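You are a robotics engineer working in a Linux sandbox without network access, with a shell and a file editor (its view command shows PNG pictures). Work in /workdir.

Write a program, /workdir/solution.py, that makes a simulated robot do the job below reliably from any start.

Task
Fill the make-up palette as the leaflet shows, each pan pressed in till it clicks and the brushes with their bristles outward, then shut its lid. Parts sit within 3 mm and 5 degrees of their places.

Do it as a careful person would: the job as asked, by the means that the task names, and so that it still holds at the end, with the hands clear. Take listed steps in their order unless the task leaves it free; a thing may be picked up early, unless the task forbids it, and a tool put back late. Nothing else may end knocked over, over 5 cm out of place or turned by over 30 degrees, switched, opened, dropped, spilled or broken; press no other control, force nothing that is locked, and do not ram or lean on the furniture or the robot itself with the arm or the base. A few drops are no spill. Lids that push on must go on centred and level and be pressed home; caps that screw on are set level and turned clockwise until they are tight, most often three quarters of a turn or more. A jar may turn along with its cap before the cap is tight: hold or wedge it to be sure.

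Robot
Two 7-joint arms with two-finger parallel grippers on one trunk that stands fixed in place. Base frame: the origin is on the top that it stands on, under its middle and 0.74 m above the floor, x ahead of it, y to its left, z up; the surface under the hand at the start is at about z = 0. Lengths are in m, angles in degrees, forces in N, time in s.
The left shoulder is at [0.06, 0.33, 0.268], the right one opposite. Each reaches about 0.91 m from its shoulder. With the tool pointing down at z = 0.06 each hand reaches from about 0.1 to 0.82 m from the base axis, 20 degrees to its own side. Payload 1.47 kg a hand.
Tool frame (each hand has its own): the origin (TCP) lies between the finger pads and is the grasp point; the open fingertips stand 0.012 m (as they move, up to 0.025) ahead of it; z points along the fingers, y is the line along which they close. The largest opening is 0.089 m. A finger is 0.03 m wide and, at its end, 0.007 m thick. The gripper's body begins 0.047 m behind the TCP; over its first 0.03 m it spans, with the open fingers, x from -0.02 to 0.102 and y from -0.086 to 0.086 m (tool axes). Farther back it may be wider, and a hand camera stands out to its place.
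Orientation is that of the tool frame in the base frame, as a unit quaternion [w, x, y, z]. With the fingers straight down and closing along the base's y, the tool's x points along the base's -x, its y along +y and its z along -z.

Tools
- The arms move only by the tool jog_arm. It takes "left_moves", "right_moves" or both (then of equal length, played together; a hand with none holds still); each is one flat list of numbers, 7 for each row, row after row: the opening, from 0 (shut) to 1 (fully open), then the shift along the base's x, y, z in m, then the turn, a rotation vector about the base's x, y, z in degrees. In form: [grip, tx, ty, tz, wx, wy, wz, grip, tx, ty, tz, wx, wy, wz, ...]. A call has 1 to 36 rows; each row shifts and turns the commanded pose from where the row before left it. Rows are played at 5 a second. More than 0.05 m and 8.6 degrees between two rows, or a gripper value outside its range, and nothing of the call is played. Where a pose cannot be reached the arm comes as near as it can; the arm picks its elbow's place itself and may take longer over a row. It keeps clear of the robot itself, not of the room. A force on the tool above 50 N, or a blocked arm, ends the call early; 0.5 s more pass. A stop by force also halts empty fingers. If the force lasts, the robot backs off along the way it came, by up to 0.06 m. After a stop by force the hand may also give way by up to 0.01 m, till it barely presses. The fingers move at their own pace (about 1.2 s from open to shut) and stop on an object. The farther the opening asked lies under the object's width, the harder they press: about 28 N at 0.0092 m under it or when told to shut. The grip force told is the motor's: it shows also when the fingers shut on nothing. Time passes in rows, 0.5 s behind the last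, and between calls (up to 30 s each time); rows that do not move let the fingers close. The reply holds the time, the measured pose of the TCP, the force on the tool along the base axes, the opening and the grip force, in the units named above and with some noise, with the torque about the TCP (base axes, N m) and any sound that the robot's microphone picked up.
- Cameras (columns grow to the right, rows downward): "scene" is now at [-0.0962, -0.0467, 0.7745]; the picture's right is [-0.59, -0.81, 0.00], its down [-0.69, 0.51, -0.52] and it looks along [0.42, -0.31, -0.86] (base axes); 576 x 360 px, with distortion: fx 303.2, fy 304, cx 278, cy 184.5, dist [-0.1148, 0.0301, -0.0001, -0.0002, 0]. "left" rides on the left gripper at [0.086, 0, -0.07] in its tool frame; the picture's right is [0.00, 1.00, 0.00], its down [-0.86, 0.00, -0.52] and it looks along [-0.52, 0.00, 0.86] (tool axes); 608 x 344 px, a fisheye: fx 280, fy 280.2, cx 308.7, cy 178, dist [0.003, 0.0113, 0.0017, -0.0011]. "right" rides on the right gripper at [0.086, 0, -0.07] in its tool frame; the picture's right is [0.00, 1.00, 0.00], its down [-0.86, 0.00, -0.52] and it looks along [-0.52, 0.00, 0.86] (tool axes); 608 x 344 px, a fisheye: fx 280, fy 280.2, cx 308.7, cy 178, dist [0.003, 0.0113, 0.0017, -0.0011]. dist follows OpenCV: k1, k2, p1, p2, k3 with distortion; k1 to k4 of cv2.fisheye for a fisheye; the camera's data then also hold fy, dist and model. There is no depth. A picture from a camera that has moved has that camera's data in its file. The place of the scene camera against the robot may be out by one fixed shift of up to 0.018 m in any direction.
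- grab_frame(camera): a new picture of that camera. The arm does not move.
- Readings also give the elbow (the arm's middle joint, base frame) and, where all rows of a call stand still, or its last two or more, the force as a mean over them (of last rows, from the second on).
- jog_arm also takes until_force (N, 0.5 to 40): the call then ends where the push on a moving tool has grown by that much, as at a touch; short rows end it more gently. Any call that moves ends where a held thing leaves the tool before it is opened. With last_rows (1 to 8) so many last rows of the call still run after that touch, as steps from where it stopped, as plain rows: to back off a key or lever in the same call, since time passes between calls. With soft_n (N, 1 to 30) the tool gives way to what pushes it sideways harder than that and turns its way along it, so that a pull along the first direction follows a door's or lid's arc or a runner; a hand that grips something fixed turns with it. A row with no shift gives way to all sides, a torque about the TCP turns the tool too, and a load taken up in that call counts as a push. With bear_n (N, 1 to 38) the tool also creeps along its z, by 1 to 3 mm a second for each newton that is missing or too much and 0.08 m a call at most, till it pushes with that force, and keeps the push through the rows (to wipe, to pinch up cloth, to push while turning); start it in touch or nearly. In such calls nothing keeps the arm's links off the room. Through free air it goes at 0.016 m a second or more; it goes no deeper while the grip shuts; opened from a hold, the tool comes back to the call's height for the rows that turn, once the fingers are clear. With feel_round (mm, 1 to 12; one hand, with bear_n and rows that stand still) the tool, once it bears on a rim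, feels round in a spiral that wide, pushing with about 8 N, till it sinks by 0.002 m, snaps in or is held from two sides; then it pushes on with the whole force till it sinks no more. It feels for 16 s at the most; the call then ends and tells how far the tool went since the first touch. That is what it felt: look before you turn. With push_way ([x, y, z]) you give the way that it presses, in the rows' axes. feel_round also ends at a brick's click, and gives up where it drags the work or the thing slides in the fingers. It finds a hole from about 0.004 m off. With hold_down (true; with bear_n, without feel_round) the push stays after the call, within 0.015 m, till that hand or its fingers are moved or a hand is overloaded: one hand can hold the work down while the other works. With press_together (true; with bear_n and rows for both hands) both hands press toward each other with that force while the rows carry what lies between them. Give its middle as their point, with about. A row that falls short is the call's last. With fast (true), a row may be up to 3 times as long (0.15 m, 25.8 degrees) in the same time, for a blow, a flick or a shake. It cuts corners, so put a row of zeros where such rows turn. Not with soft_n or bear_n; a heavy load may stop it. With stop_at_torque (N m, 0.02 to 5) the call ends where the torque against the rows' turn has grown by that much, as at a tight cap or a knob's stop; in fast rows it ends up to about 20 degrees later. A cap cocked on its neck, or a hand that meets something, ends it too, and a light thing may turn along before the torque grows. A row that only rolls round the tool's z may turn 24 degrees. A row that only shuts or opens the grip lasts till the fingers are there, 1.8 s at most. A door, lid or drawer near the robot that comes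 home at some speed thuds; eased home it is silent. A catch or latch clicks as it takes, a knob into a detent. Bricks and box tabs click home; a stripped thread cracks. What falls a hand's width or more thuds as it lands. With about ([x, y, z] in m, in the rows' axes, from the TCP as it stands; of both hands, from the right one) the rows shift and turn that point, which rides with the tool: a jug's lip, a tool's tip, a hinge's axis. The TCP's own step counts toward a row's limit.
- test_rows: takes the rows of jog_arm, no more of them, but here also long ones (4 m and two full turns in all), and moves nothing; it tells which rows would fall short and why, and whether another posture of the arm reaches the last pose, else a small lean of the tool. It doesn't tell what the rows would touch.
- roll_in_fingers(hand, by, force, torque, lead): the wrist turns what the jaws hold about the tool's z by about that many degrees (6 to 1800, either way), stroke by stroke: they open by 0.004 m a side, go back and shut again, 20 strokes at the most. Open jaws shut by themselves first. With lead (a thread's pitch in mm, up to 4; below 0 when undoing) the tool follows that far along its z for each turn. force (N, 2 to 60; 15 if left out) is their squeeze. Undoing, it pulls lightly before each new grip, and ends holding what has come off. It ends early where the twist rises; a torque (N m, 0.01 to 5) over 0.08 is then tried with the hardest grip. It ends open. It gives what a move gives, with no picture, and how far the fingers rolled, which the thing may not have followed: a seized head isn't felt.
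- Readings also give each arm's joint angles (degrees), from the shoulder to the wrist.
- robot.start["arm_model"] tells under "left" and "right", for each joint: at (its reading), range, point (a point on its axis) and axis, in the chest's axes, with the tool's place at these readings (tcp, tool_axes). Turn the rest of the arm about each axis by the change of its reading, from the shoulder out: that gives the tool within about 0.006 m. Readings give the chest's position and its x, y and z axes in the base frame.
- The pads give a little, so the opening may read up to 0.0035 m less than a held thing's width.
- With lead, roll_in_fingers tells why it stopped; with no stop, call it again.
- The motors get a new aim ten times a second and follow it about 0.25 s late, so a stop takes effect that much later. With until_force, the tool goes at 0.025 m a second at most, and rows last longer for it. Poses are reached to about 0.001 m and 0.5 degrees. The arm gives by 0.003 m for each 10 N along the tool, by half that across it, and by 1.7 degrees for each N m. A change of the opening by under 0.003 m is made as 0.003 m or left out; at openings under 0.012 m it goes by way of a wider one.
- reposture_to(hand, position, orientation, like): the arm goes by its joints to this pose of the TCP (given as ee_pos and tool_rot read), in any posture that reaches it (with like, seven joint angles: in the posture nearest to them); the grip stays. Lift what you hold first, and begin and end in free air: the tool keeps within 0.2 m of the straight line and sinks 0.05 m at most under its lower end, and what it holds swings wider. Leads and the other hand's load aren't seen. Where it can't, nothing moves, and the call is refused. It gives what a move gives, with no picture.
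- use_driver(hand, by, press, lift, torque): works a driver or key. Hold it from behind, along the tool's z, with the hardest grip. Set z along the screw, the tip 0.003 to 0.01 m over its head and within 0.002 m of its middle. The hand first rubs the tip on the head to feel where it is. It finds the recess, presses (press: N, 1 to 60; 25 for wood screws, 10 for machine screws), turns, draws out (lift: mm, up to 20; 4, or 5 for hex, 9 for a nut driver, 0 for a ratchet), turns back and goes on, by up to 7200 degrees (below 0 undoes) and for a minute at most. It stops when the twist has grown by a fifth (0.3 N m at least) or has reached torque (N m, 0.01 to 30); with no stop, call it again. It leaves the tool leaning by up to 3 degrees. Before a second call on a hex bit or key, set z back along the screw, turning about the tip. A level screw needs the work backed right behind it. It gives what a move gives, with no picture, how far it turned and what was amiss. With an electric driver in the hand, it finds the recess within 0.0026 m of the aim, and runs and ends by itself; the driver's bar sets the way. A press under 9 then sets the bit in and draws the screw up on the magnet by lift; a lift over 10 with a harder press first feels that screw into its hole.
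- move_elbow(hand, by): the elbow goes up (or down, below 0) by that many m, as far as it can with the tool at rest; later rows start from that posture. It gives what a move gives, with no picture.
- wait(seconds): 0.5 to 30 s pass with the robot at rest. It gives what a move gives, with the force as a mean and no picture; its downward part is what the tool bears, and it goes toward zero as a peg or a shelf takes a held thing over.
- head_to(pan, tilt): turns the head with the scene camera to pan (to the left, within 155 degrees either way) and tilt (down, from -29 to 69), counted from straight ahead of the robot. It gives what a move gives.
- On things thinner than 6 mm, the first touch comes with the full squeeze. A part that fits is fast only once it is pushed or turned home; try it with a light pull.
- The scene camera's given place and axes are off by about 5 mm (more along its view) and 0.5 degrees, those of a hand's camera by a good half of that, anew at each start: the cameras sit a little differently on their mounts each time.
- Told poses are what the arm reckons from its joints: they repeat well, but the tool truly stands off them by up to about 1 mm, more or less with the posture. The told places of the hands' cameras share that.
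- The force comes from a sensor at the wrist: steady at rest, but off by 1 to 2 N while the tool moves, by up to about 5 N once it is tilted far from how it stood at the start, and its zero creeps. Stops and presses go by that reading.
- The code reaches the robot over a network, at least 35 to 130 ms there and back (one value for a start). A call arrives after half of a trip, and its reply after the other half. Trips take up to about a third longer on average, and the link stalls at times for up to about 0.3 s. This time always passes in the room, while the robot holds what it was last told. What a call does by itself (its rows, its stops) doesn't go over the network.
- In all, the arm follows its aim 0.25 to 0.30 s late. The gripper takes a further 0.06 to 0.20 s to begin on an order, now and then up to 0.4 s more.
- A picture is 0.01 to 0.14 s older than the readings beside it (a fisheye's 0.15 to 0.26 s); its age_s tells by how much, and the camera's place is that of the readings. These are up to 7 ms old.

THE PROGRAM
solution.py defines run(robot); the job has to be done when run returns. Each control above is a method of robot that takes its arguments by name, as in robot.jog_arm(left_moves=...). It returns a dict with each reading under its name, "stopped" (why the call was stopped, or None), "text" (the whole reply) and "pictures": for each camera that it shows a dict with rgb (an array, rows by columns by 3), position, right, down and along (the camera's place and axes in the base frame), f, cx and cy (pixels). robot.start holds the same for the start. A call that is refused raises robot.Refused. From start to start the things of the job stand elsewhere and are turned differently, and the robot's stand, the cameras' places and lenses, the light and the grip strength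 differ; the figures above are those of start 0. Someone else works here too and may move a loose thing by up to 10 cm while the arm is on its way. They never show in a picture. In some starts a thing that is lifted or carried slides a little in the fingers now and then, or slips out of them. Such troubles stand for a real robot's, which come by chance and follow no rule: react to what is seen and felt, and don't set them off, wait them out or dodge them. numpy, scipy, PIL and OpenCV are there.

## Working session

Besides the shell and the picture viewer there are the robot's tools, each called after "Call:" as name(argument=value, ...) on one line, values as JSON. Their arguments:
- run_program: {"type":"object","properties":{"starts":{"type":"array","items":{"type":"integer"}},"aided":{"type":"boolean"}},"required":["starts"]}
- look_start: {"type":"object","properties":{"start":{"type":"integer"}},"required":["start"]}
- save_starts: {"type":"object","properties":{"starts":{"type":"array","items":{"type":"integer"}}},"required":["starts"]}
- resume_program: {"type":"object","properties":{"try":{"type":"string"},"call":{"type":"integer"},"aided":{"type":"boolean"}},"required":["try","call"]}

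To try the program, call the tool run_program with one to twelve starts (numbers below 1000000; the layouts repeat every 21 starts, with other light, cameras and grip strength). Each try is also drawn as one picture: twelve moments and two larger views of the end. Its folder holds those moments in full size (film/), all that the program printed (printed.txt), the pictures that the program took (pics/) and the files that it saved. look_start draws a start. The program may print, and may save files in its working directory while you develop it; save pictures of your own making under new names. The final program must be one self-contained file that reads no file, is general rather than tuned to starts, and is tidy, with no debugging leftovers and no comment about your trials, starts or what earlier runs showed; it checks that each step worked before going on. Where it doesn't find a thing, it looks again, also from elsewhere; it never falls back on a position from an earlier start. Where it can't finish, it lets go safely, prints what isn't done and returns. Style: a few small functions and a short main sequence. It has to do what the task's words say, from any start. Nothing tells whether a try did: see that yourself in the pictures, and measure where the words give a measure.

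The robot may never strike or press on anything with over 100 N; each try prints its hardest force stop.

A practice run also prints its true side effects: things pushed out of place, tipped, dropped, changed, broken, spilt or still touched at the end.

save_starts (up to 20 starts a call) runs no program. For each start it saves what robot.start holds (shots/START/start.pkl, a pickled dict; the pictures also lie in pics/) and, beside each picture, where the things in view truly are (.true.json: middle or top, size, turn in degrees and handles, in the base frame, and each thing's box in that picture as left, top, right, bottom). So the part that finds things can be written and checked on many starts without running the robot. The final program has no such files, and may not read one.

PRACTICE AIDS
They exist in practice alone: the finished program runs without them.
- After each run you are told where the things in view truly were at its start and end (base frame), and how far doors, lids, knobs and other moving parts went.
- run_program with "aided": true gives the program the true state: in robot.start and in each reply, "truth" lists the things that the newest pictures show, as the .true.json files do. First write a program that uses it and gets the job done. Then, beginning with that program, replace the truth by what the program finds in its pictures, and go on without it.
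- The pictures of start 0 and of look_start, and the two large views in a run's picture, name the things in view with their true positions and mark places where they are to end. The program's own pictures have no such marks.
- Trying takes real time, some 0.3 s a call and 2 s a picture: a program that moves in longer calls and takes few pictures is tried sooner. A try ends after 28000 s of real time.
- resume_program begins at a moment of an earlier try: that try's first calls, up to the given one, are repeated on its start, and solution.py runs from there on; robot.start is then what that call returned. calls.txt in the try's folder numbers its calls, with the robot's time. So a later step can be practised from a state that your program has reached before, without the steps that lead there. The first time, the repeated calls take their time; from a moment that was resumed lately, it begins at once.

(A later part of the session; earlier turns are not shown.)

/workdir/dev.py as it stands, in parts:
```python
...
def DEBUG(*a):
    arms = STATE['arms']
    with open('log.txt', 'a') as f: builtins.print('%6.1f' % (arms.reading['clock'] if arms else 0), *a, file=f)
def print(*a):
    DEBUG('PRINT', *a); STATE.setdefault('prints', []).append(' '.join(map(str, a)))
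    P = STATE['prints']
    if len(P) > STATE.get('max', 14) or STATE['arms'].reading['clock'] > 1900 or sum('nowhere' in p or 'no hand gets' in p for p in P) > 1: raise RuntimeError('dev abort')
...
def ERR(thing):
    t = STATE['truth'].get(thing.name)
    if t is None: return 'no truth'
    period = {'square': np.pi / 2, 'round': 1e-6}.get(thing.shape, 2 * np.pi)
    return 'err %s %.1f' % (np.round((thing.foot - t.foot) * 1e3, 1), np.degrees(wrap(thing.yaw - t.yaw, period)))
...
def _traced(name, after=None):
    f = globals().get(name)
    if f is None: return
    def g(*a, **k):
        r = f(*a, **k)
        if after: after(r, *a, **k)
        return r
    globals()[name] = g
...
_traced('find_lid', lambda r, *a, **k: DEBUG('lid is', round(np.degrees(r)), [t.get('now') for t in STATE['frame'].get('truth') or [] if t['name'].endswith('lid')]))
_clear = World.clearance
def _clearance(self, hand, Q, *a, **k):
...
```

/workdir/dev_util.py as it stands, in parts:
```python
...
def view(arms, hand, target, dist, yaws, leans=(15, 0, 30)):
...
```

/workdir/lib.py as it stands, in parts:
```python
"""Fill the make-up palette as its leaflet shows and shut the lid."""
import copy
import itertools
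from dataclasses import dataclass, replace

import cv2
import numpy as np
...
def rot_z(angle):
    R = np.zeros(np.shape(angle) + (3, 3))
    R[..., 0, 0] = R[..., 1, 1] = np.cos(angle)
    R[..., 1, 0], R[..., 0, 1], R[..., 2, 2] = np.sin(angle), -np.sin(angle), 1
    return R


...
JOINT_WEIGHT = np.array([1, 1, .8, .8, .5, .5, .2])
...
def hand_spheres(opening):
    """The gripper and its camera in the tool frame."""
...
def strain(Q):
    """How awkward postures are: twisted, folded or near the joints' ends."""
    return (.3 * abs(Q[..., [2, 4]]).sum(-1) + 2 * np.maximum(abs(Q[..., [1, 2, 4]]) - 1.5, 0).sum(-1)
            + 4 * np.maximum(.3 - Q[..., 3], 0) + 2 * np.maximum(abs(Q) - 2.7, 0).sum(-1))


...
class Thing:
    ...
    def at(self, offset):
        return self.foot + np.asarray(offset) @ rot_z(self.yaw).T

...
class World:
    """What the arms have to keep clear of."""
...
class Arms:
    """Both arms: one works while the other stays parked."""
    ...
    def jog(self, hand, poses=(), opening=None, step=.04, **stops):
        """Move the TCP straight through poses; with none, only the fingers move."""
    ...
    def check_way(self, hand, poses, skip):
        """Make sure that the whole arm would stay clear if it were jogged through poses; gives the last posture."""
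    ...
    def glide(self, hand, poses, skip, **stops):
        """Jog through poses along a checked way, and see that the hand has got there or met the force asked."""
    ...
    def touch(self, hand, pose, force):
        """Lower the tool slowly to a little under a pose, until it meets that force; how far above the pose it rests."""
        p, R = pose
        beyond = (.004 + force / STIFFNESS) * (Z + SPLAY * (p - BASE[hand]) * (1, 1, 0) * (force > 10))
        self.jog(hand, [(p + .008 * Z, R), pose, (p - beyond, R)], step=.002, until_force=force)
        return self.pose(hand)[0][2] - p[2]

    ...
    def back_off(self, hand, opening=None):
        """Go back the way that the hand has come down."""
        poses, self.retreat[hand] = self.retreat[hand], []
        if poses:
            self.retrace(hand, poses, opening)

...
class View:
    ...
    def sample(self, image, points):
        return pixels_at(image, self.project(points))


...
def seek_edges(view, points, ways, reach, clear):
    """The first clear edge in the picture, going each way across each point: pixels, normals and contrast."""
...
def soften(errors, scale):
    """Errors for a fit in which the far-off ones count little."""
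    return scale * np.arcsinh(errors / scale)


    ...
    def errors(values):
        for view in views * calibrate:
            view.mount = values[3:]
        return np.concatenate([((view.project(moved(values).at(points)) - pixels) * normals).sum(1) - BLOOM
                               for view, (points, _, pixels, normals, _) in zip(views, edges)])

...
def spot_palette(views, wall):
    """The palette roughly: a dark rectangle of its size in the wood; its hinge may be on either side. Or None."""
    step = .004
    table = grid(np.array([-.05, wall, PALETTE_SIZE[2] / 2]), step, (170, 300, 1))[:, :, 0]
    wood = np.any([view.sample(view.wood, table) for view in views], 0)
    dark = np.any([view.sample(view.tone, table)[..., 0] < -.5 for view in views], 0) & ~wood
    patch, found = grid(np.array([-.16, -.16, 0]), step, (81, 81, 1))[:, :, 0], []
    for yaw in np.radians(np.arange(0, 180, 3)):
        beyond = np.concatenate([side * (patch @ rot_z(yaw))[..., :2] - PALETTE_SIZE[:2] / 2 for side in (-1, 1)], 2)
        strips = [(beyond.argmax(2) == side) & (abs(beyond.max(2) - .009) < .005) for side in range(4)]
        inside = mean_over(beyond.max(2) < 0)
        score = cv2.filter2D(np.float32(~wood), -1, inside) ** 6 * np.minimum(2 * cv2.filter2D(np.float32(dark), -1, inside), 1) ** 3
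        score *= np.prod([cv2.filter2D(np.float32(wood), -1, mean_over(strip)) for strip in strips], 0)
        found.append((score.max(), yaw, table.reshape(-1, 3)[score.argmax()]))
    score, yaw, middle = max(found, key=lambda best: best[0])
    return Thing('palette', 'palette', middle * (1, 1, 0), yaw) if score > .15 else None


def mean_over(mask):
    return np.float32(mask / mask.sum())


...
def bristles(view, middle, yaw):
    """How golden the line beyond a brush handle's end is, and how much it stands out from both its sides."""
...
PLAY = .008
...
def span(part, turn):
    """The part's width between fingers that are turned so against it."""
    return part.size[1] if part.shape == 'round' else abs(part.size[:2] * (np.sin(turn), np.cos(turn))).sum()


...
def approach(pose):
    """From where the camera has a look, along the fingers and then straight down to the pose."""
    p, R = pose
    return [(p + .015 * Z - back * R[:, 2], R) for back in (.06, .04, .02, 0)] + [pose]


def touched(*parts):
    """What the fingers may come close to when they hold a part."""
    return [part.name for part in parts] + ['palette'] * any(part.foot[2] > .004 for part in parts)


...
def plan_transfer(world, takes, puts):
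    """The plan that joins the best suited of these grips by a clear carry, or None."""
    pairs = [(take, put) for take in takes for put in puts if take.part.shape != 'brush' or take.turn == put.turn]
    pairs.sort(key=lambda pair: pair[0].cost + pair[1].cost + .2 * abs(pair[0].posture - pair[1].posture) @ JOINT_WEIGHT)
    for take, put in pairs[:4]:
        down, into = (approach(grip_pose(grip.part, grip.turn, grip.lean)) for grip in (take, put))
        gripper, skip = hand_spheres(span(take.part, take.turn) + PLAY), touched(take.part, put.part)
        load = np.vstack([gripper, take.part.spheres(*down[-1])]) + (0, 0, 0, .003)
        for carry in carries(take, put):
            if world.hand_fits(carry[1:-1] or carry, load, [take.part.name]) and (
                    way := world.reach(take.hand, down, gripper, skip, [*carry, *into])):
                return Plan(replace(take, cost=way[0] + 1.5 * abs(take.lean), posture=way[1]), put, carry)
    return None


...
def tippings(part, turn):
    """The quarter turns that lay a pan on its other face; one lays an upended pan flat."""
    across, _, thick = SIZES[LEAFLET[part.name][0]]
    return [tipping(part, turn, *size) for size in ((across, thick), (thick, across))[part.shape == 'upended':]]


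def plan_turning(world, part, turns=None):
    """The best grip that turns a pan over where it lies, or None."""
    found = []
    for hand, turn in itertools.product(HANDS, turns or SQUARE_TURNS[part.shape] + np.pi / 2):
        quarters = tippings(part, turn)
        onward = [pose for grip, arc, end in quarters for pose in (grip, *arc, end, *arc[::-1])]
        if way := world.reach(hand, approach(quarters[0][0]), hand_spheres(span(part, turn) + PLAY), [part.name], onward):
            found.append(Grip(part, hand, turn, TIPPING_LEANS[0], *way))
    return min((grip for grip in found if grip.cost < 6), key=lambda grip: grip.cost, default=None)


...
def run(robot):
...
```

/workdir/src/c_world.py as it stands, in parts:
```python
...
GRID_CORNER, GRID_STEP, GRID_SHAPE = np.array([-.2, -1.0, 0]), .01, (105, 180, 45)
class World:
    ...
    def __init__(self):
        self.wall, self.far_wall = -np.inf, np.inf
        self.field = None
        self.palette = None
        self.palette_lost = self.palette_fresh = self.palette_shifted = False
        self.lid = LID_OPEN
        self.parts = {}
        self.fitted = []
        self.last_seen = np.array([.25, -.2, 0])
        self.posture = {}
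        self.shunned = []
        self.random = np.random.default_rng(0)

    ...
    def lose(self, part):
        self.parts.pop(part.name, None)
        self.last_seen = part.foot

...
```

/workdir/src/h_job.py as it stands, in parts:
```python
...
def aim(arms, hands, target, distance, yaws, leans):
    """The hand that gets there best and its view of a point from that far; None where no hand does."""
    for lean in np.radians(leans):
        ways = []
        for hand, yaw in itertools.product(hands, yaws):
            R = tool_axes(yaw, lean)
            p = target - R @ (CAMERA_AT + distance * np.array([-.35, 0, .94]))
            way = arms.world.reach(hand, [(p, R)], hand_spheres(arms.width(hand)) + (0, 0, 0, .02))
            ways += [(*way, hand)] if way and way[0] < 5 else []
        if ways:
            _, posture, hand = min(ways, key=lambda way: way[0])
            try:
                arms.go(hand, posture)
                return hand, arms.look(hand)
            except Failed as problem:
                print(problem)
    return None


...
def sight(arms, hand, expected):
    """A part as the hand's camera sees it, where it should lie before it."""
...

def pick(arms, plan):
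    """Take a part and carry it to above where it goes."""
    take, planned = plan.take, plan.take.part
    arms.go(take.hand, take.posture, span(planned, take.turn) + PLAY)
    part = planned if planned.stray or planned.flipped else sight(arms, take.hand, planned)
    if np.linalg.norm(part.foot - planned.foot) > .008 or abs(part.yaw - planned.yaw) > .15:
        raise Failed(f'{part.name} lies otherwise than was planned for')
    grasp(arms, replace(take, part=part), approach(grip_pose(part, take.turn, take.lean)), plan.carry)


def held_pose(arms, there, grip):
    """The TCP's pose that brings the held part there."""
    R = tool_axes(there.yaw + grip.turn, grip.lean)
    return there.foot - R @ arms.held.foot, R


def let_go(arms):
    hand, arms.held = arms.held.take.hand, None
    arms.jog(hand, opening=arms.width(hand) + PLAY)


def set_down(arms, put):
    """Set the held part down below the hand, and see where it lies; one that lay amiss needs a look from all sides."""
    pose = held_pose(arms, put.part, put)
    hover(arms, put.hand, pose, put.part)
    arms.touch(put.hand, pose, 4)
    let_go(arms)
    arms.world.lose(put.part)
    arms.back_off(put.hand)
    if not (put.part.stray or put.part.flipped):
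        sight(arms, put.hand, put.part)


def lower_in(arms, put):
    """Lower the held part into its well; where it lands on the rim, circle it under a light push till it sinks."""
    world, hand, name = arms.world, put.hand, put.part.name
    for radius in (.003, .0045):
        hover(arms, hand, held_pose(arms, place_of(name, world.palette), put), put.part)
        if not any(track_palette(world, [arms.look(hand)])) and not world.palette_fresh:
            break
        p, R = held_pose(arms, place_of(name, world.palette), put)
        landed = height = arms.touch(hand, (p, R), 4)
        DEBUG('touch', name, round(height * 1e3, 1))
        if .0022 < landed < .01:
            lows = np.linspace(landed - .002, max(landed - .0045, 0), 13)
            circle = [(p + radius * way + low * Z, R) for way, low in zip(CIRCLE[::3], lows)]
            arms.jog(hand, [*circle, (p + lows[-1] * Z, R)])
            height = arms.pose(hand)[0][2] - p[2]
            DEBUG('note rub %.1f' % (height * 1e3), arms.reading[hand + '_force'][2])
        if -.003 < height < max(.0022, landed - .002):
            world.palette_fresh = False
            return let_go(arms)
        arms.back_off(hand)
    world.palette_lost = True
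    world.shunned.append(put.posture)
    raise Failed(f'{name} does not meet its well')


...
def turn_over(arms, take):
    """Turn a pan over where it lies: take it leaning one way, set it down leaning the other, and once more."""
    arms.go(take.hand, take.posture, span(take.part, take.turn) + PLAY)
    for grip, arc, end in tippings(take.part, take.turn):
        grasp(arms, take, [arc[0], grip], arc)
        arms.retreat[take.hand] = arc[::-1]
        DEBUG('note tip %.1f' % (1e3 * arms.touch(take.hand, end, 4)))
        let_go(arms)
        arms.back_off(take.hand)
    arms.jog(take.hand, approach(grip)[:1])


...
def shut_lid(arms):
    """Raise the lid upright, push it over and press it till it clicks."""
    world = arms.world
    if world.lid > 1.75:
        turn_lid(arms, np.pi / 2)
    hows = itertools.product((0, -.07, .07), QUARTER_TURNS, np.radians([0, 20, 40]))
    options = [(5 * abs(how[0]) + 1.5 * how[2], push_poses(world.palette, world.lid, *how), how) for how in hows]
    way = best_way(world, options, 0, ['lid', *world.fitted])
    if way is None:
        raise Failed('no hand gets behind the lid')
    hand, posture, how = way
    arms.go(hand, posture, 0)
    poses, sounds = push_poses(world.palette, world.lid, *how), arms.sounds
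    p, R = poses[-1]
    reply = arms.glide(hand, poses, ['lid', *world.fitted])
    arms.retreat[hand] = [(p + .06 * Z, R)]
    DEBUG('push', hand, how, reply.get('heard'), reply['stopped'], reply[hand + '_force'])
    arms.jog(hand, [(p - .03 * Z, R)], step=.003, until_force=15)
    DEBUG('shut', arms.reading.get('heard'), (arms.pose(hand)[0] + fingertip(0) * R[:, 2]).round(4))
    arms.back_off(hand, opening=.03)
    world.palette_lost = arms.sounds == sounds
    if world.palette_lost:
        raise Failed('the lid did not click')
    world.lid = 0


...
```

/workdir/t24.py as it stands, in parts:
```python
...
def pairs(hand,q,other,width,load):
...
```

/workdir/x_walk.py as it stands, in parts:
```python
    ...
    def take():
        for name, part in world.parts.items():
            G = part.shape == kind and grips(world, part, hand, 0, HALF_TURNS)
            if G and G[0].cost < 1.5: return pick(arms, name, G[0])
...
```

View /workdir/runs/035_start26/film.png

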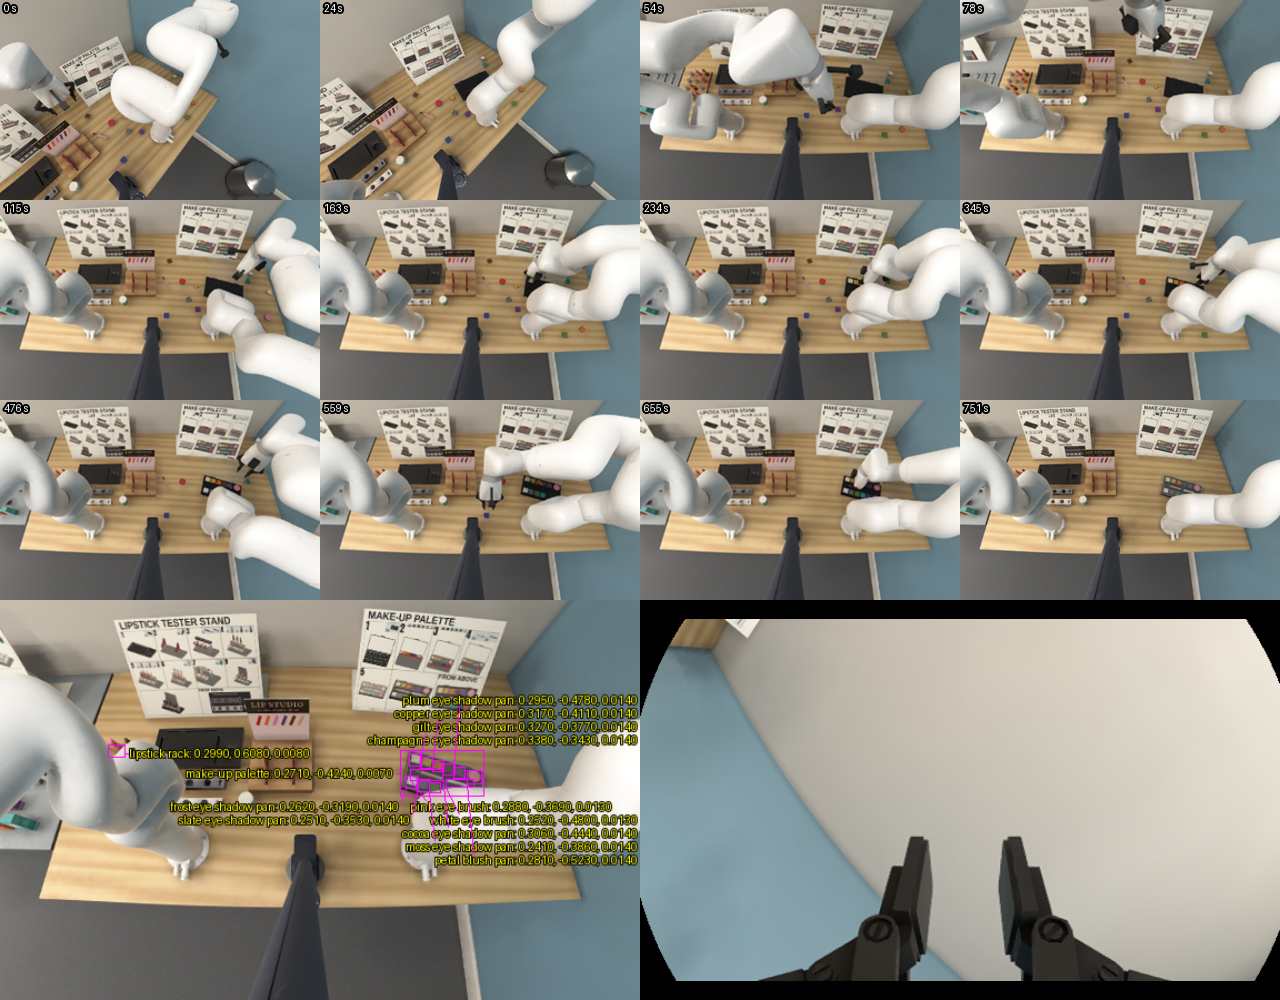

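```bash
cd /workdir && python3 - <<'EOF'
import re
p='src/h_job.py'; s=open(p).read()
s=s.replace("        DEBUG('note tip %.1f' % (1e3 * arms.touch(take.hand, end, 4)))\n","        arms.touch(take.hand, end, 4)\n")
s=re.sub(r"(?m)^ *DEBUG\(.*\n","",s)
s=s.replace("    reply = arms.glide(hand, poses, ['lid', *world.fitted])","    arms.glide(hand, poses, ['lid', *world.fitted])")
old=s[s.index("def set_down("):s.index("def lower_in(")]
new='''def set_down(arms, put):
    """Set the held part down below the hand, and see where it lies; one that lay amiss needs a look from all sides."""
    pose = held_pose(arms, put.part, put)
    arms.retreat[put.hand] = approach(pose)[-2::-1]
    arms.jog(put.hand, arms.retreat[put.hand][:1])
    arms.touch(put.hand, pose, 4)
    let_go(arms)
    arms.world.lose(put.part)
    arms.back_off(put.hand)
    if not (put.part.stray or put.part.flipped):
        sight(arms, put.hand, put.part)


'''
s=s.replace(old,new)
s=s.replace('''    pick(arms, plan)
    set_down(arms, plan.put)
''','''    put = plan.put
    pick(arms, plan)
    arms.check_way(put.hand, approach(held_pose(arms, put.part, put))[-2:], touched(put.part))
    set_down(arms, put)
''')
s=s.replace("        except Failed as problem:\n            print(problem)\n    return bool(done())","        except (Failed, ValueError, cv2.error) as problem:\n            print(problem)\n    return bool(done())")
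open(p,'w').write(s)
p='src/c_world.py'; s=open(p).read()
s=s.replace("        self.field = None\n","        self.heights, self.field = None, np.zeros(GRID_SHAPE)\n")
open(p,'w').write(s)
EOF
grep -n "DEBUG\|ERR" src/*.py; awk 'length>120{print FILENAME": "FNR": "$0}' src/*.py; python3 -m pyflakes --version 2>/dev/null; python3 --version
```

```text
src/c_world.py: 173:         cost = .15 * abs(first - self.posture[hand]) @ JOINT_WEIGHT + .3 * (abs(first[:, 1]) < .07) + strain(track).max(0)
src/d_arm.py: 99:         """Lower the tool slowly to a little under a pose, until it meets that force; how far above the pose it rests."""
src/f_find.py: 58:     edges = seek_edges(view, palette.at(points), outward @ rot_z(palette.yaw).T, reach, clear[:, None] if reach < .004 else 1)
src/f_find.py: 82:         values = least_squares(lambda v: np.r_[soften(errors(v), 150 * reach) * found, v / doubt], values, x_scale=.01).x
src/f_find.py: 99:         score = cv2.filter2D(np.float32(~wood), -1, inside) ** 6 * np.minimum(2 * cv2.filter2D(np.float32(dark), -1, inside), 1) ** 3
src/f_find.py: 116:     return np.mean([view.sample(view.tone, knuckles)[:, 1] for view in views]) - 2 * np.concatenate([[0], *behind]).mean()
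src/f_parts.py: 101:     return yaw + np.pi * (shape == 'brush' and bristles(view, middle, yaw + np.pi) > bristles(view, middle, yaw) + trust)
src/f_parts.py: 217:             part = replace(part, foot=part.foot + max(height, 0) * stray * Z, stray=stray, flipped=misfits.argmin() == 1)
src/g_plan.py: 104:     pairs.sort(key=lambda pair: pair[0].cost + pair[1].cost + .2 * abs(pair[0].posture - pair[1].posture) @ JOINT_WEIGHT)
src/g_plan.py: 171:         if way := world.reach(hand, approach(quarters[0][0]), hand_spheres(span(part, turn) + PLAY), [part.name], onward):
Python 3.13.15
```

```bash
cd /workdir && python3 - <<'EOF'
def sub(p,a,b):
    s=open(p).read(); assert s.count(a)==1,(p,a,s.count(a)); open(p,'w').write(s.replace(a,b))
sub('src/a_head.py','"""Fill the make-up palette as its leaflet shows and shut the lid."""',
'''"""Fill the make-up palette as its leaflet shows and shut the lid.

The hands' cameras survey the table and are calibrated on the palette. Each part is then fetched, lowered into its
well by touch and pressed till it clicks; one that is lost, out of reach or upside down is first searched for, moved
or turned over. Last, the lid is raised, pushed over and pressed shut. The main sequence is run(), at the end.
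"""''')
sub('src/c_world.py',"""        cost = .15 * abs(first - self.posture[hand]) @ JOINT_WEIGHT + .3 * (abs(first[:, 1]) < .07) + strain(track).max(0)
""","""        cost = .15 * abs(first - self.posture[hand]) @ JOINT_WEIGHT + strain(track).max(0)
        cost += .3 * (abs(first[:, 1]) < .07)
""")
sub('src/d_arm.py','"""Lower the tool slowly to a little under a pose, until it meets that force; how far above the pose it rests."""','"""Lower the tool slowly past a pose, until it meets that force; how far above the pose it rests."""')
sub('src/f_find.py',"""    edges = seek_edges(view, palette.at(points), outward @ rot_z(palette.yaw).T, reach, clear[:, None] if reach < .004 else 1)
""","""    clear = clear[:, None] if reach < .004 else 1
    edges = seek_edges(view, palette.at(points), outward @ rot_z(palette.yaw).T, reach, clear)
""")
sub('src/f_find.py',"""        values = least_squares(lambda v: np.r_[soften(errors(v), 150 * reach) * found, v / doubt], values, x_scale=.01).x
""","""        values = least_squares(lambda v: np.r_[soften(errors(v), 150 * reach) * found, v / doubt],
                               values, x_scale=.01).x
""")
sub('src/f_find.py',"""        inside = mean_over(beyond.max(2) < 0)
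        score = cv2.filter2D(np.float32(~wood), -1, inside) ** 6 * np.minimum(2 * cv2.filter2D(np.float32(dark), -1, inside), 1) ** 3
        score *= np.prod([cv2.filter2D(np.float32(wood), -1, mean_over(strip)) for strip in strips], 0)
""","""        inside = beyond.max(2) < 0
        score = mean_over(inside, ~wood) ** 6 * np.minimum(2 * mean_over(inside, dark), 1) ** 3
        score *= np.prod([mean_over(strip, wood) for strip in strips], 0)
""")
sub('src/f_find.py',"""def mean_over(mask):
    return np.float32(mask / mask.sum())
""","""def mean_over(mask, image):
    return cv2.filter2D(np.float32(image), -1, np.float32(mask / mask.sum()))
""")
sub('src/f_find.py',"""    return np.mean([view.sample(view.tone, knuckles)[:, 1] for view in views]) - 2 * np.concatenate([[0], *behind]).mean()
""","""    golden = np.mean([view.sample(view.tone, knuckles)[:, 1] for view in views])
    return golden - 2 * np.concatenate([[0], *behind]).mean()
""")
sub('src/f_parts.py',"""    return yaw + np.pi * (shape == 'brush' and bristles(view, middle, yaw + np.pi) > bristles(view, middle, yaw) + trust)
""","""    reverse = shape == 'brush' and bristles(view, middle, yaw + np.pi) > bristles(view, middle, yaw) + trust
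    return yaw + np.pi * reverse
""")
sub('src/f_parts.py',"""            part = replace(part, foot=part.foot + max(height, 0) * stray * Z, stray=stray, flipped=misfits.argmin() == 1)
""","""            foot = part.foot + max(height, 0) * stray * Z
            part = replace(part, foot=foot, stray=stray, flipped=misfits.argmin() == 1)
""")
sub('src/g_plan.py',"""    pairs = [(take, put) for take in takes for put in puts if take.part.shape != 'brush' or take.turn == put.turn]
    pairs.sort(key=lambda pair: pair[0].cost + pair[1].cost + .2 * abs(pair[0].posture - pair[1].posture) @ JOINT_WEIGHT)
    for take, put in pairs[:4]:
""","""    pairs = [(take.cost + put.cost + .2 * abs(take.posture - put.posture) @ JOINT_WEIGHT, take, put)
             for take in takes for put in puts if take.part.shape != 'brush' or take.turn == put.turn]
    for _, take, put in sorted(pairs, key=lambda pair: pair[0])[:4]:
""")
sub('src/g_plan.py',"""        quarters = tippings(part, turn)
""","""        quarters, gripper = tippings(part, turn), hand_spheres(span(part, turn) + PLAY)
""")
sub('src/g_plan.py',"approach(quarters[0][0]), hand_spheres(span(part, turn) + PLAY), [part.name], onward)","approach(quarters[0][0]), gripper, [part.name], onward)")

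# development hooks, outside the program
sub('dev.py',"_clear = World.clearance",'''_touch = Arms.touch
def _new_touch(self, hand, pose, force):
    s0 = self.sounds; h = _touch(self, hand, pose, force); who = traceback.extract_stack(limit=2)[0].name
    if who == 'lower_in': DEBUG('touch', round(h * 1e3, 1))
    elif who == 'press_home': DEBUG('press', round(h * 1e3, 1), self.sounds - s0)
    else: DEBUG('feel', who, round(h * 1e3, 1))
    return h
Arms.touch = _new_touch
def _before(name, what):
    f = globals()[name]
    def g(*a, **k):
        what(*a, **k); return f(*a, **k)
    globals()[name] = g
_before('insert', lambda arms, plan: DEBUG('plan', plan.take.part.name, plan.take.hand, round(np.degrees(plan.take.lean)), round(np.degrees(plan.put.turn)), round(plan.cost, 1)))
_before('make_way', lambda arms, part: DEBUG('plan', part.name, 'None'))
_before('turn_over', lambda arms, take: DEBUG('plan', take.part.name, 'note turn', take.hand, round(take.cost, 1)))
_before('move_aside', lambda arms, plan: DEBUG('note aside', plan.take.part.name, plan.take.hand, round(np.degrees(plan.take.lean)), round(plan.cost, 1), plan.put.part.foot.round(2)))
_before('drag', lambda arms, plan: DEBUG('note drag', plan[3].name, plan[0], plan[4].round(3)))
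_before('turn_lid', lambda arms, end: DEBUG('lid to', round(np.degrees(end))))
_traced('shut_lid', lambda r, arms: DEBUG('shut ok'))
_traced('search', lambda part, arms, name: DEBUG('note found', name, part.shape, 'stray' * int(part.stray), 'flipped' * int(part.flipped), ERR(part)))
_clear = World.clearance''')
EOF
./build.sh; awk 'length>120{print FILENAME": "FNR": "$0}' src/*.py; cat > unused.py <<'EOF'
import ast,re,collections
s=open('lib.py').read(); t=ast.parse(s)
names=collections.Counter(re.findall(r'[A-Za-z_]\w*',s))
for n in ast.walk(t):
    if isinstance(n,(ast.FunctionDef,ast.ClassDef)) and names[n.name]<2 and not n.name.startswith('__'): print('unused def',n.name)
    if isinstance(n,ast.FunctionDef):
        st={x.id for x in ast.walk(n) if isinstance(x,ast.Name) and isinstance(x.ctx,ast.Store)}|{a.arg for a in n.args.args}
        ld={x.id for x in ast.walk(n) if isinstance(x,ast.Name) and isinstance(x.ctx,ast.Load)}
        if st-ld-{'_','self'}: print('unused var',n.name,st-ld-{'_','self'})
for n in t.body:
    if isinstance(n,ast.Assign):
        for x in ast.walk(n.targets[0]):
            if isinstance(x,ast.Name) and names[x.id]<2: print('unused const',x.id)
import builtins,symtable
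top=symtable.symtable(s,'lib','exec'); defined={x.get_name() for x in top.get_symbols() if x.is_assigned() or x.is_imported() or x.is_namespace()}
def walk(tb):
    for x in tb.get_symbols():
        if x.is_global() and x.get_name() not in defined and not hasattr(builtins,x.get_name()): print('undefined',tb.get_name(),x.get_name())
    for c in tb.get_children(): walk(c)
walk(top)
EOF
python3 unused.py; head -30 t40.py; ls t4*.py fake.py
```

```text
# offline feasibility of the whole sequence, with the real decision logic
from feas import *
import lib, types
def desc(p): return '%s%d/%d n%d c%.1f'%(p.take.hand[0].upper(),np.degrees(p.take.lean),np.degrees(p.put.turn),len(p.carry),p.take.cost)
out=[]
def insert(a,p):
    w=a.world; w.posture[p.take.hand]=p.put.posture; w.fitted.append(p.take.part.name); w.move_palette(w.palette)
    if p.cost>3.5 or out[-1][-1]==']': out[-1]+=desc(p)
def move_aside(a,p): a.world.parts[p.put.part.name]=p.put.part; out[-1]+='[aside %s]'%desc(p)
def turn_lid(a,e): a.world.lid=e; out[-1]+='[lid %d]'%np.degrees(e).round()
def turn_over(a,t): a.world.parts[t.part.name]=replace(t.part,flipped=False); out[-1]+='[turn %s %.1f]'%(t.hand,t.cost)
def drag(a,plan):
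    h,_,(P,R),t,sh=plan; out[-1]+='[drag %s %s %d %s]'%(t.name[:3],h,np.degrees(np.arccos(-R[2,2])),sh[:2].round(2))
    if t.name!='palette': a.world.parts[t.name]=replace(t,foot=t.foot+sh)
for f in (insert,move_aside,turn_lid,turn_over,drag): setattr(lib,f.__name__,f)
lib.DEBUG=lambda *a:None
def play(w,names=LEAFLET):
    arms=types.SimpleNamespace(world=w); out.clear(); t0=time.time(); worst=0
    for name in names:
        t=time.time(); out.append(name[:4])
        try:
            for k in range(8):
                if name not in w.fitted: lib.fit_step(arms,name)
        except Failed as e: out[-1]+=' !%s'%e
        if name not in w.fitted: out[-1]+=' FAIL'; w.fitted.append(name); w.move_palette(w.palette)
        worst=max(worst,time.time()-t)
    return 'T%d/%d '%(time.time()-t0,worst)+'; '.join(o for o in out if len(o)>4)
if __name__=='__main__':
  for i in map(int,sys.argv[1:]):
    w=world_of(i); w.far_wall=.72; print(i,play(w),flush=True)
fake.py
t4.py
t40.py
t41.py
t42.py
t43.py
t44.py
t45.py
t46.py
t47.py
t48.py
t49.py
```

Call:
run_program(starts=[33,34,37,39,40,32], aided=true)

```text
start 33: the program ran to its end; ended at 712 s after 397 calls; force stops 0; side effects: none; picture: runs/036_start33/film.png
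truly, at the start (base frame, m): make-up palette middle [0.263, -0.176, 0.007], turned -90.0 degrees; pink eye brush middle [0.27, 0.049, 0.005], turned -114.0 degrees; white eye brush middle [0.224, -0.411, 0.005], turned -164.0 degrees; champagne eye shadow pan middle [0.373, -0.474, 0.006], turned -38.0 degrees; gilt eye shadow pan middle [0.099, -0.104, 0.006], turned -114.0 degrees; copper eye shadow pan middle [0.113, -0.225, 0.006], turned 9.0 degrees; cocoa eye shadow pan middle [0.157, -0.117, 0.006], turned -89.0 degrees; plum eye shadow pan middle [0.185, 0.057, 0.006], turned 15.0 degrees; frost eye shadow pan middle [0.453, -0.338, 0.006], turned 68.0 degrees; slate eye shadow pan middle [0.188, 0.0, 0.006], turned 49.0 degrees; moss eye shadow pan middle [0.164, -0.518, 0.006], turned 134.0 degrees; lagoon eye shadow pan middle [0.392, -0.363, 0.006], turned 167.0 degrees; navy eye shadow pan middle [0.197, 0.122, 0.006], turned -100.0 degrees; petal blush pan middle [0.065, -0.471, 0.006], turned -86.0 degrees; poppy blush pan middle [0.342, 0.012, 0.006], turned -18.0 degrees; leaflet middle [0.578, -0.084, 0.133], turned -94.0 degrees
truly, at the end (base frame, m): make-up palette middle [0.26, -0.18, 0.007], turned -88.0 degrees; pink eye brush middle [0.257, -0.122, 0.013], turned 92.0 degrees; white eye brush middle [0.262, -0.238, 0.013], turned -88.0 degrees; champagne eye shadow pan middle [0.296, -0.08, 0.014], turned 2.0 degrees; gilt eye shadow pan middle [0.298, -0.116, 0.014], turned -88.0 degrees; copper eye shadow pan middle [0.299, -0.151, 0.014], turned 92.0 degrees; cocoa eye shadow pan middle [0.3, -0.187, 0.014], turned -88.0 degrees; plum eye shadow pan middle [0.302, -0.222, 0.014], turned 2.0 degrees; frost eye shadow pan middle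 [0.216, -0.083, 0.014], turned 92.0 degrees; slate eye shadow pan middle [0.218, -0.119, 0.014], turned 2.0 degrees; moss eye shadow pan middle [0.219, -0.154, 0.014], turned -179.0 degrees; lagoon eye shadow pan middle [0.22, -0.19, 0.014], turned -178.0 degrees; navy eye shadow pan middle [0.222, -0.225, 0.014], turned -88.0 degrees; petal blush pan middle [0.303, -0.269, 0.014], turned 40.0 degrees; poppy blush pan middle [0.223, -0.272, 0.014], turned -15.0 degrees; violet tester lipstick middle [0.221, 0.756, 0.043], turned -90.0 degrees
truly, parts that move: make-up palette lid turns from 0 (shut) to 140 (open) degrees: 140 at the start, -0 to 140 on the way, -0 at the end
0 mishaps; The palette is filled and shut.
real 1036 cpu 38 MB 298 clock 712.1 pics 66

start 34: the program ran to its end; ended at 784 s after 443 calls; force stops 0; side effects: none; picture: runs/036_start34/film.png
truly, at the start (base frame, m): make-up palette middle [0.286, -0.197, 0.007], turned -85.0 degrees; pink eye brush middle [0.327, 0.021, 0.005], turned -175.0 degrees; white eye brush middle [0.306, -0.509, 0.005], turned -99.0 degrees; champagne eye shadow pan middle [0.328, -0.414, 0.006], turned 114.0 degrees; gilt eye shadow pan middle [0.115, 0.166, 0.006], turned -108.0 degrees; copper eye shadow pan middle [0.061, -0.195, 0.006], turned 111.0 degrees; cocoa eye shadow pan middle [0.481, 0.015, 0.006], turned 5.0 degrees; plum eye shadow pan middle [0.172, 0.098, 0.006], turned 85.0 degrees; frost eye shadow pan middle [0.244, -0.504, 0.006], turned -111.0 degrees; slate eye shadow pan middle [0.059, -0.083, 0.006], turned -105.0 degrees; moss eye shadow pan middle [0.455, -0.359, 0.006], turned -104.0 degrees; lagoon eye shadow pan middle [0.161, -0.368, 0.006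], turned 31.0 degrees; navy eye shadow pan middle [0.17, -0.184, 0.006], turned 148.0 degrees; petal blush pan middle [0.157, -0.528, 0.006], turned 70.0 degrees; poppy blush pan middle [0.24, 0.061, 0.006], turned -179.0 degrees; make-up palette lid middle [0.415, -0.185, 0.052], turned to 140.0 degrees (shut 0.0, open 140.0)
truly, at the end (base frame, m): make-up palette middle [0.298, -0.202, 0.007], turned -83.0 degrees; pink eye brush middle [0.29, -0.145, 0.013], turned 97.0 degrees; white eye brush middle [0.305, -0.259, 0.013], turned -83.0 degrees; champagne eye shadow pan middle [0.326, -0.1, 0.014], turned -173.0 degrees; gilt eye shadow pan middle [0.33, -0.136, 0.014], turned 7.0 degrees; copper eye shadow pan middle [0.334, -0.171, 0.014], turned -173.0 degrees; cocoa eye shadow pan middle [0.338, -0.206, 0.014], turned 7.0 degrees; plum eye shadow pan middle [0.343, -0.241, 0.014], turned 7.0 degrees; frost eye shadow pan middle [0.246, -0.11, 0.014], turned 7.0 degrees; slate eye shadow pan middle [0.251, -0.145, 0.014], turned -173.0 degrees; moss eye shadow pan middle [0.255, -0.18, 0.014], turned -83.0 degrees; lagoon eye shadow pan middle [0.259, -0.216, 0.014], turned -173.0 degrees; navy eye shadow pan middle [0.263, -0.251, 0.014], turned 97.0 degrees; petal blush pan middle [0.348, -0.288, 0.014], turned 106.0 degrees; poppy blush pan middle [0.269, -0.297, 0.014], turned 174.0 degrees; violet tester lipstick middle [0.221, 0.756, 0.043], turned -90.0 degrees
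truly, parts that move: make-up palette lid turns from 0 (shut) to 140 (open) degrees: 140 at the start, -0 to 140 on the way, -0 at the end
4 mishaps; The palette is filled and shut.
real 1158 cpu 86 MB 296 clock 783.7 pics 68

start 37: the program ran to its end; ended at 914 s after 517 calls; force stops 0; side effects: none; picture: runs/036_start37/film.png
truly, at the start (base frame, m): make-up palette middle [0.282, -0.341, 0.007], turned 160.0 degrees; pink eye brush middle [0.496, -0.15, 0.005], turned -70.0 degrees; white eye brush middle [0.264, -0.698, 0.005], turned -20.0 degrees; champagne eye shadow pan middle [0.242, -0.593, 0.006], turned 70.0 degrees; gilt eye shadow pan middle [0.23, -0.099, 0.006], turned 139.0 degrees; copper eye shadow pan middle [0.101, -0.664, 0.006], turned -141.0 degrees; cocoa eye shadow pan middle [0.297, -0.064, 0.006], turned -139.0 degrees; plum eye shadow pan middle [0.325, -0.16, 0.006], turned 127.0 degrees; frost eye shadow pan middle [0.349, -0.692, 0.006], turned -117.0 degrees; slate eye shadow pan middle [0.198, -0.183, 0.006], turned -111.0 degrees; moss eye shadow pan middle [0.237, -0.499, 0.006], turned -74.0 degrees; lagoon eye shadow pan middle [0.412, -0.56, 0.006], turned -100.0 degrees; navy eye shadow pan middle [-0.002, -0.231, 0.006], turned 123.0 degrees; petal blush pan middle [0.318, -0.571, 0.006], turned -32.0 degrees; poppy blush pan middle [0.12, 0.006, 0.006], turned -112.0 degrees; header card middle [0.401, 0.075, 0.104], turned -90.0 degrees
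truly, at the end (base frame, m): make-up palette middle [0.308, -0.337, 0.007], turned 160.0 degrees; pink eye brush middle [0.362, -0.355, 0.013], turned -20.0 degrees; white eye brush middle [0.254, -0.318, 0.013], turned 160.0 degrees; champagne eye shadow pan middle [0.387, -0.407, 0.014], turned 160.0 degrees; gilt eye shadow pan middle [0.353, -0.395, 0.014], turned 160.0 degrees; copper eye shadow pan middle [0.32, -0.383, 0.014], turned 160.0 degrees; cocoa eye shadow pan middle [0.286, -0.372, 0.014], turned -110.0 degrees; plum eye shadow pan middle [0.253, -0.36, 0.014], turned 70.0 degrees; frost eye shadow pan middle [0.413, -0.332, 0.014], turned -20.0 degrees; slate eye shadow pan middle [0.38, -0.32, 0.014], turned 160.0 degrees; moss eye shadow pan middle [0.347, -0.308, 0.014], turned -20.0 degrees; lagoon eye shadow pan middle [0.313, -0.296, 0.014], turned -20.0 degrees; navy eye shadow pan middle [0.28, -0.284, 0.014], turned -109.0 degrees; petal blush pan middle [0.209, -0.344, 0.014], turned 53.0 degrees; poppy blush pan middle [0.236, -0.268, 0.014], turned -99.0 degrees; sand tester lipstick middle [0.221, 0.608, 0.043], turned -90.0 degrees
truly, parts that move: make-up palette lid turns from 0 (shut) to 140 (open) degrees: 140 at the start, -0 to 140 on the way, -0 at the end
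3 mishaps; The palette is filled and shut.
real 1411 cpu 83 MB 296 clock 913.9 pics 90

start 39: the program ran to its end; ended at 810 s after 443 calls; force stops 0; side effects: none; picture: runs/036_start39/film.png
truly, at the start (base frame, m): make-up palette middle [0.249, -0.188, 0.007], turned -88.0 degrees; pink eye brush middle [0.411, 0.022, 0.005], turned 126.0 degrees; white eye brush middle [0.377, -0.395, 0.005], turned -138.0 degrees; champagne eye shadow pan middle [0.287, -0.435, 0.006], turned -37.0 degrees; gilt eye shadow pan middle [0.236, -0.028, 0.006], turned 78.0 degrees; copper eye shadow pan middle [0.142, -0.452, 0.006], turned -84.0 degrees; cocoa eye shadow pan middle [0.288, 0.114, 0.006], turned 90.0 degrees; plum eye shadow pan middle [0.13, -0.207, 0.006], turned 125.0 degrees; frost eye shadow pan middle [0.198, -0.528, 0.006], turned 121.0 degrees; slate eye shadow pan middle [0.29, 0.004, 0.006], turned 28.0 degrees; moss eye shadow pan middle [0.168, -0.398, 0.006], turned -81.0 degrees; lagoon eye shadow pan middle [0.05, -0.462, 0.006], turned -27.0 degrees; navy eye shadow pan middle [0.193, 0.146, 0.006], turned -28.0 degrees; petal blush pan middle [0.091, -0.111, 0.006], turned -81.0 degrees; poppy blush pan middle [0.063, 0.183, 0.006], turned -13.0 degrees; leaflet middle [0.601, -0.254, 0.133], turned -84.0 degrees
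truly, at the end (base frame, m): make-up palette middle [0.258, -0.191, 0.007], turned -86.0 degrees; pink eye brush middle [0.254, -0.134, 0.013], turned 94.0 degrees; white eye brush middle [0.263, -0.249, 0.013], turned -86.0 degrees; champagne eye shadow pan middle [0.292, -0.091, 0.014], turned 4.0 degrees; gilt eye shadow pan middle [0.294, -0.126, 0.014], turned 94.0 degrees; copper eye shadow pan middle [0.296, -0.162, 0.014], turned 4.0 degrees; cocoa eye shadow pan middle [0.299, -0.197, 0.014], turned 94.0 degrees; plum eye shadow pan middle [0.301, -0.233, 0.014], turned -176.0 degrees; frost eye shadow pan middle [0.212, -0.097, 0.014], turned -176.0 degrees; slate eye shadow pan middle [0.214, -0.132, 0.014], turned 4.0 degrees; moss eye shadow pan middle [0.217, -0.167, 0.014], turned 4.0 degrees; lagoon eye shadow pan middle [0.219, -0.203, 0.014], turned -176.0 degrees; navy eye shadow pan middle [0.222, -0.238, 0.014], turned 94.0 degrees; petal blush pan middle [0.305, -0.279, 0.014], turned 131.0 degrees; poppy blush pan middle [0.225, -0.285, 0.014], turned 89.0 degrees; violet tester lipstick middle [0.221, 0.756, 0.043], turned -90.0 degrees
truly, parts that move: make-up palette lid turns from 0 (shut) to 140 (open) degrees: 140 at the start, -0 to 140 on the way, -0 at the end
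1 mishaps; The palette is filled and shut.
real 1199 cpu 73 MB 296 clock 809.8 pics 74

start 40: the program ran to its end; ended at 803 s after 457 calls; force stops 0; side effects: none; picture: runs/036_start40/film.png
truly, at the start (base frame, m): make-up palette middle [0.289, -0.177, 0.007], turned -101.0 degrees; pink eye brush middle [0.384, 0.051, 0.005], turned 135.0 degrees; white eye brush middle [0.487, -0.454, 0.005], turned 71.0 degrees; champagne eye shadow pan middle [0.436, -0.348, 0.006], turned 166.0 degrees; gilt eye shadow pan middle [0.034, 0.1, 0.006], turned 117.0 degrees; copper eye shadow pan middle [0.088, -0.452, 0.006], turned -161.0 degrees; cocoa eye shadow pan middle [0.145, 0.023, 0.006], turned 79.0 degrees; plum eye shadow pan middle [0.261, 0.086, 0.006], turned 87.0 degrees; frost eye shadow pan middle [0.325, -0.409, 0.006], turned 24.0 degrees; slate eye shadow pan middle [0.167, -0.163, 0.006], turned 3.0 degrees; moss eye shadow pan middle [0.262, -0.354, 0.006], turned 180.0 degrees; lagoon eye shadow pan middle [0.134, -0.258, 0.006], turned -141.0 degrees; navy eye shadow pan middle [0.153, -0.041, 0.006], turned -4.0 degrees; petal blush pan middle [0.266, -0.49, 0.006], turned -12.0 degrees; poppy blush pan middle [0.186, 0.111, 0.006], turned -152.0 degrees; leaflet middle [0.576, -0.097, 0.133], turned -86.0 degrees
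truly, at the end (base frame, m): make-up palette middle [0.299, -0.17, 0.007], turned -101.0 degrees; pink eye brush middle [0.309, -0.112, 0.013], turned 79.0 degrees; white eye brush middle [0.288, -0.225, 0.013], turned -101.0 degrees; champagne eye shadow pan middle [0.357, -0.081, 0.014], turned -101.0 degrees; gilt eye shadow pan middle [0.35, -0.116, 0.014], turned 79.0 degrees; copper eye shadow pan middle [0.344, -0.15, 0.014], turned -11.0 degrees; cocoa eye shadow pan middle [0.337, -0.185, 0.014], turned -101.0 degrees; plum eye shadow pan middle [0.331, -0.22, 0.014], turned -11.0 degrees; frost eye shadow pan middle [0.278, -0.066, 0.014], turned 79.0 degrees; slate eye shadow pan middle [0.272, -0.101, 0.014], turned 80.0 degrees; moss eye shadow pan middle [0.265, -0.136, 0.014], turned -101.0 degrees; lagoon eye shadow pan middle [0.259, -0.171, 0.014], turned -11.0 degrees; navy eye shadow pan middle [0.252, -0.205, 0.014], turned -11.0 degrees; petal blush pan middle [0.322, -0.266, 0.014], turned 37.0 degrees; poppy blush pan middle [0.243, -0.252, 0.014], turned -163.0 degrees; lipstick stand plinth middle [0.381, 0.547, 0.01], turned -90.0 degrees
truly, parts that move: make-up palette lid turns from 0 (shut) to 140 (open) degrees: 140 at the start, -0 to 140 on the way, -0 at the end
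1 mishaps; The palette is filled and shut.
real 1160 cpu 73 MB 296 clock 802.7 pics 75

start 32: the program ran to its end; ended at 937 s after 520 calls; force stops 0; side effects: none; picture: runs/036_start32/film.png
truly, at the start (base frame, m): make-up palette middle [0.296, -0.185, 0.007], turned 12.0 degrees; pink eye brush middle [0.177, 0.043, 0.005], turned 6.0 degrees; white eye brush middle [0.056, -0.143, 0.005], turned -88.0 degrees; champagne eye shadow pan middle [0.375, -0.364, 0.006], turned 166.0 degrees; gilt eye shadow pan middle [0.333, -0.049, 0.006], turned -134.0 degrees; copper eye shadow pan middle [0.279, -0.421, 0.006], turned -33.0 degrees; cocoa eye shadow pan middle [0.192, -0.054, 0.006], turned 159.0 degrees; plum eye shadow pan middle [0.411, 0.005, 0.006], turned -156.0 degrees; frost eye shadow pan middle [0.191, -0.426, 0.006], turned 111.0 degrees; slate eye shadow pan middle [0.197, 0.103, 0.006], turned -119.0 degrees; moss eye shadow pan middle [0.262, -0.51, 0.006], turned 0.0 degrees; lagoon eye shadow pan middle [0.418, -0.525, 0.006], turned -112.0 degrees; navy eye shadow pan middle [0.118, -0.03, 0.006], turned -168.0 degrees; petal blush pan middle [0.318, -0.487, 0.006], turned 12.0 degrees; poppy blush pan middle [0.28, 0.062, 0.006], turned -165.0 degrees; leaflet middle [0.567, -0.23, 0.133], turned -94.0 degrees
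truly, at the end (base frame, m): make-up palette middle [0.302, -0.213, 0.007], turned 10.0 degrees; pink eye brush middle [0.247, -0.223, 0.013], turned -170.0 degrees; white eye brush middle [0.359, -0.203, 0.013], turned 10.0 degrees; champagne eye shadow pan middle [0.199, -0.19, 0.014], turned -80.0 degrees; gilt eye shadow pan middle [0.234, -0.184, 0.014], turned -170.0 degrees; copper eye shadow pan middle [0.269, -0.178, 0.014], turned 10.0 degrees; cocoa eye shadow pan middle [0.304, -0.172, 0.014], turned 100.0 degrees; plum eye shadow pan middle [0.339, -0.166, 0.014], turned -170.0 degrees; frost eye shadow pan middle [0.213, -0.269, 0.014], turned -170.0 degrees; slate eye shadow pan middle [0.248, -0.263, 0.014], turned -80.0 degrees; moss eye shadow pan middle [0.283, -0.257, 0.014], turned -80.0 degrees; lagoon eye shadow pan middle [0.318, -0.251, 0.014], turned -170.0 degrees; navy eye shadow pan middle [0.353, -0.245, 0.014], turned -80.0 degrees; petal blush pan middle [0.385, -0.158, 0.014], turned 82.0 degrees; poppy blush pan middle [0.399, -0.236, 0.014], turned 175.0 degrees; sand tester lipstick middle [0.221, 0.808, 0.043], turned -90.0 degrees
truly, parts that move: make-up palette lid turns from 0 (shut) to 140 (open) degrees: 140 at the start, -0 to 140 on the way, -0 at the end
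0 mishaps; The palette is filled and shut.
real 1353 cpu 71 MB 296 clock 936.7 pics 86
```

```bash
cd /workdir && for r in 33 34 37 39 40 32; do echo == $r; python3 sm.py 036_start$r -q | grep '!' | grep -v 'filled and shut' | cut -c1-220; done; cp lib.py solution.py && cp lib.py final_v1.py && grep -c DEBUG solution.py
```

```text
== 33
== 34
161 gilt R0 0 0.9 X !right noway
170 gilt R0 0 1.6 X !right noway
177 gilt R0 180 1.9 X !right noway
189 gilt R0 180 2.0 X !right noway
== 37
122 champagne R0 90 0.5 P(1.6 -13.6 -0.5 0.83) t4.8 P(0.4 -12.3 0.6 0.15) t4.8 !champagne does not meet its well lid is 140 [140.0]
474 moss None note aside moss right 45 2.8 [ 0.18 -0.6 0. ] !moss is not where it was T0 note found moss square stray err [-0.1 -2. 0. ] 0.3
624 navy None note aside navy right -30 3.3 [ 0.38 -0.2 0. ] !navy slipped out T0 note found navy square err [ 0.7 -1. 0. ] -2.0
== 39
532 navy L15 180 1.7 !fingers did not get hold of navy T0 note found navy square err [0.5 0. 0. ] 0.3
== 40
163 gilt R0 0 1.3 !fingers did not get hold of gilt T0 note found gilt square err [0.9 0.5 0. ] 0.3
== 32
0
```

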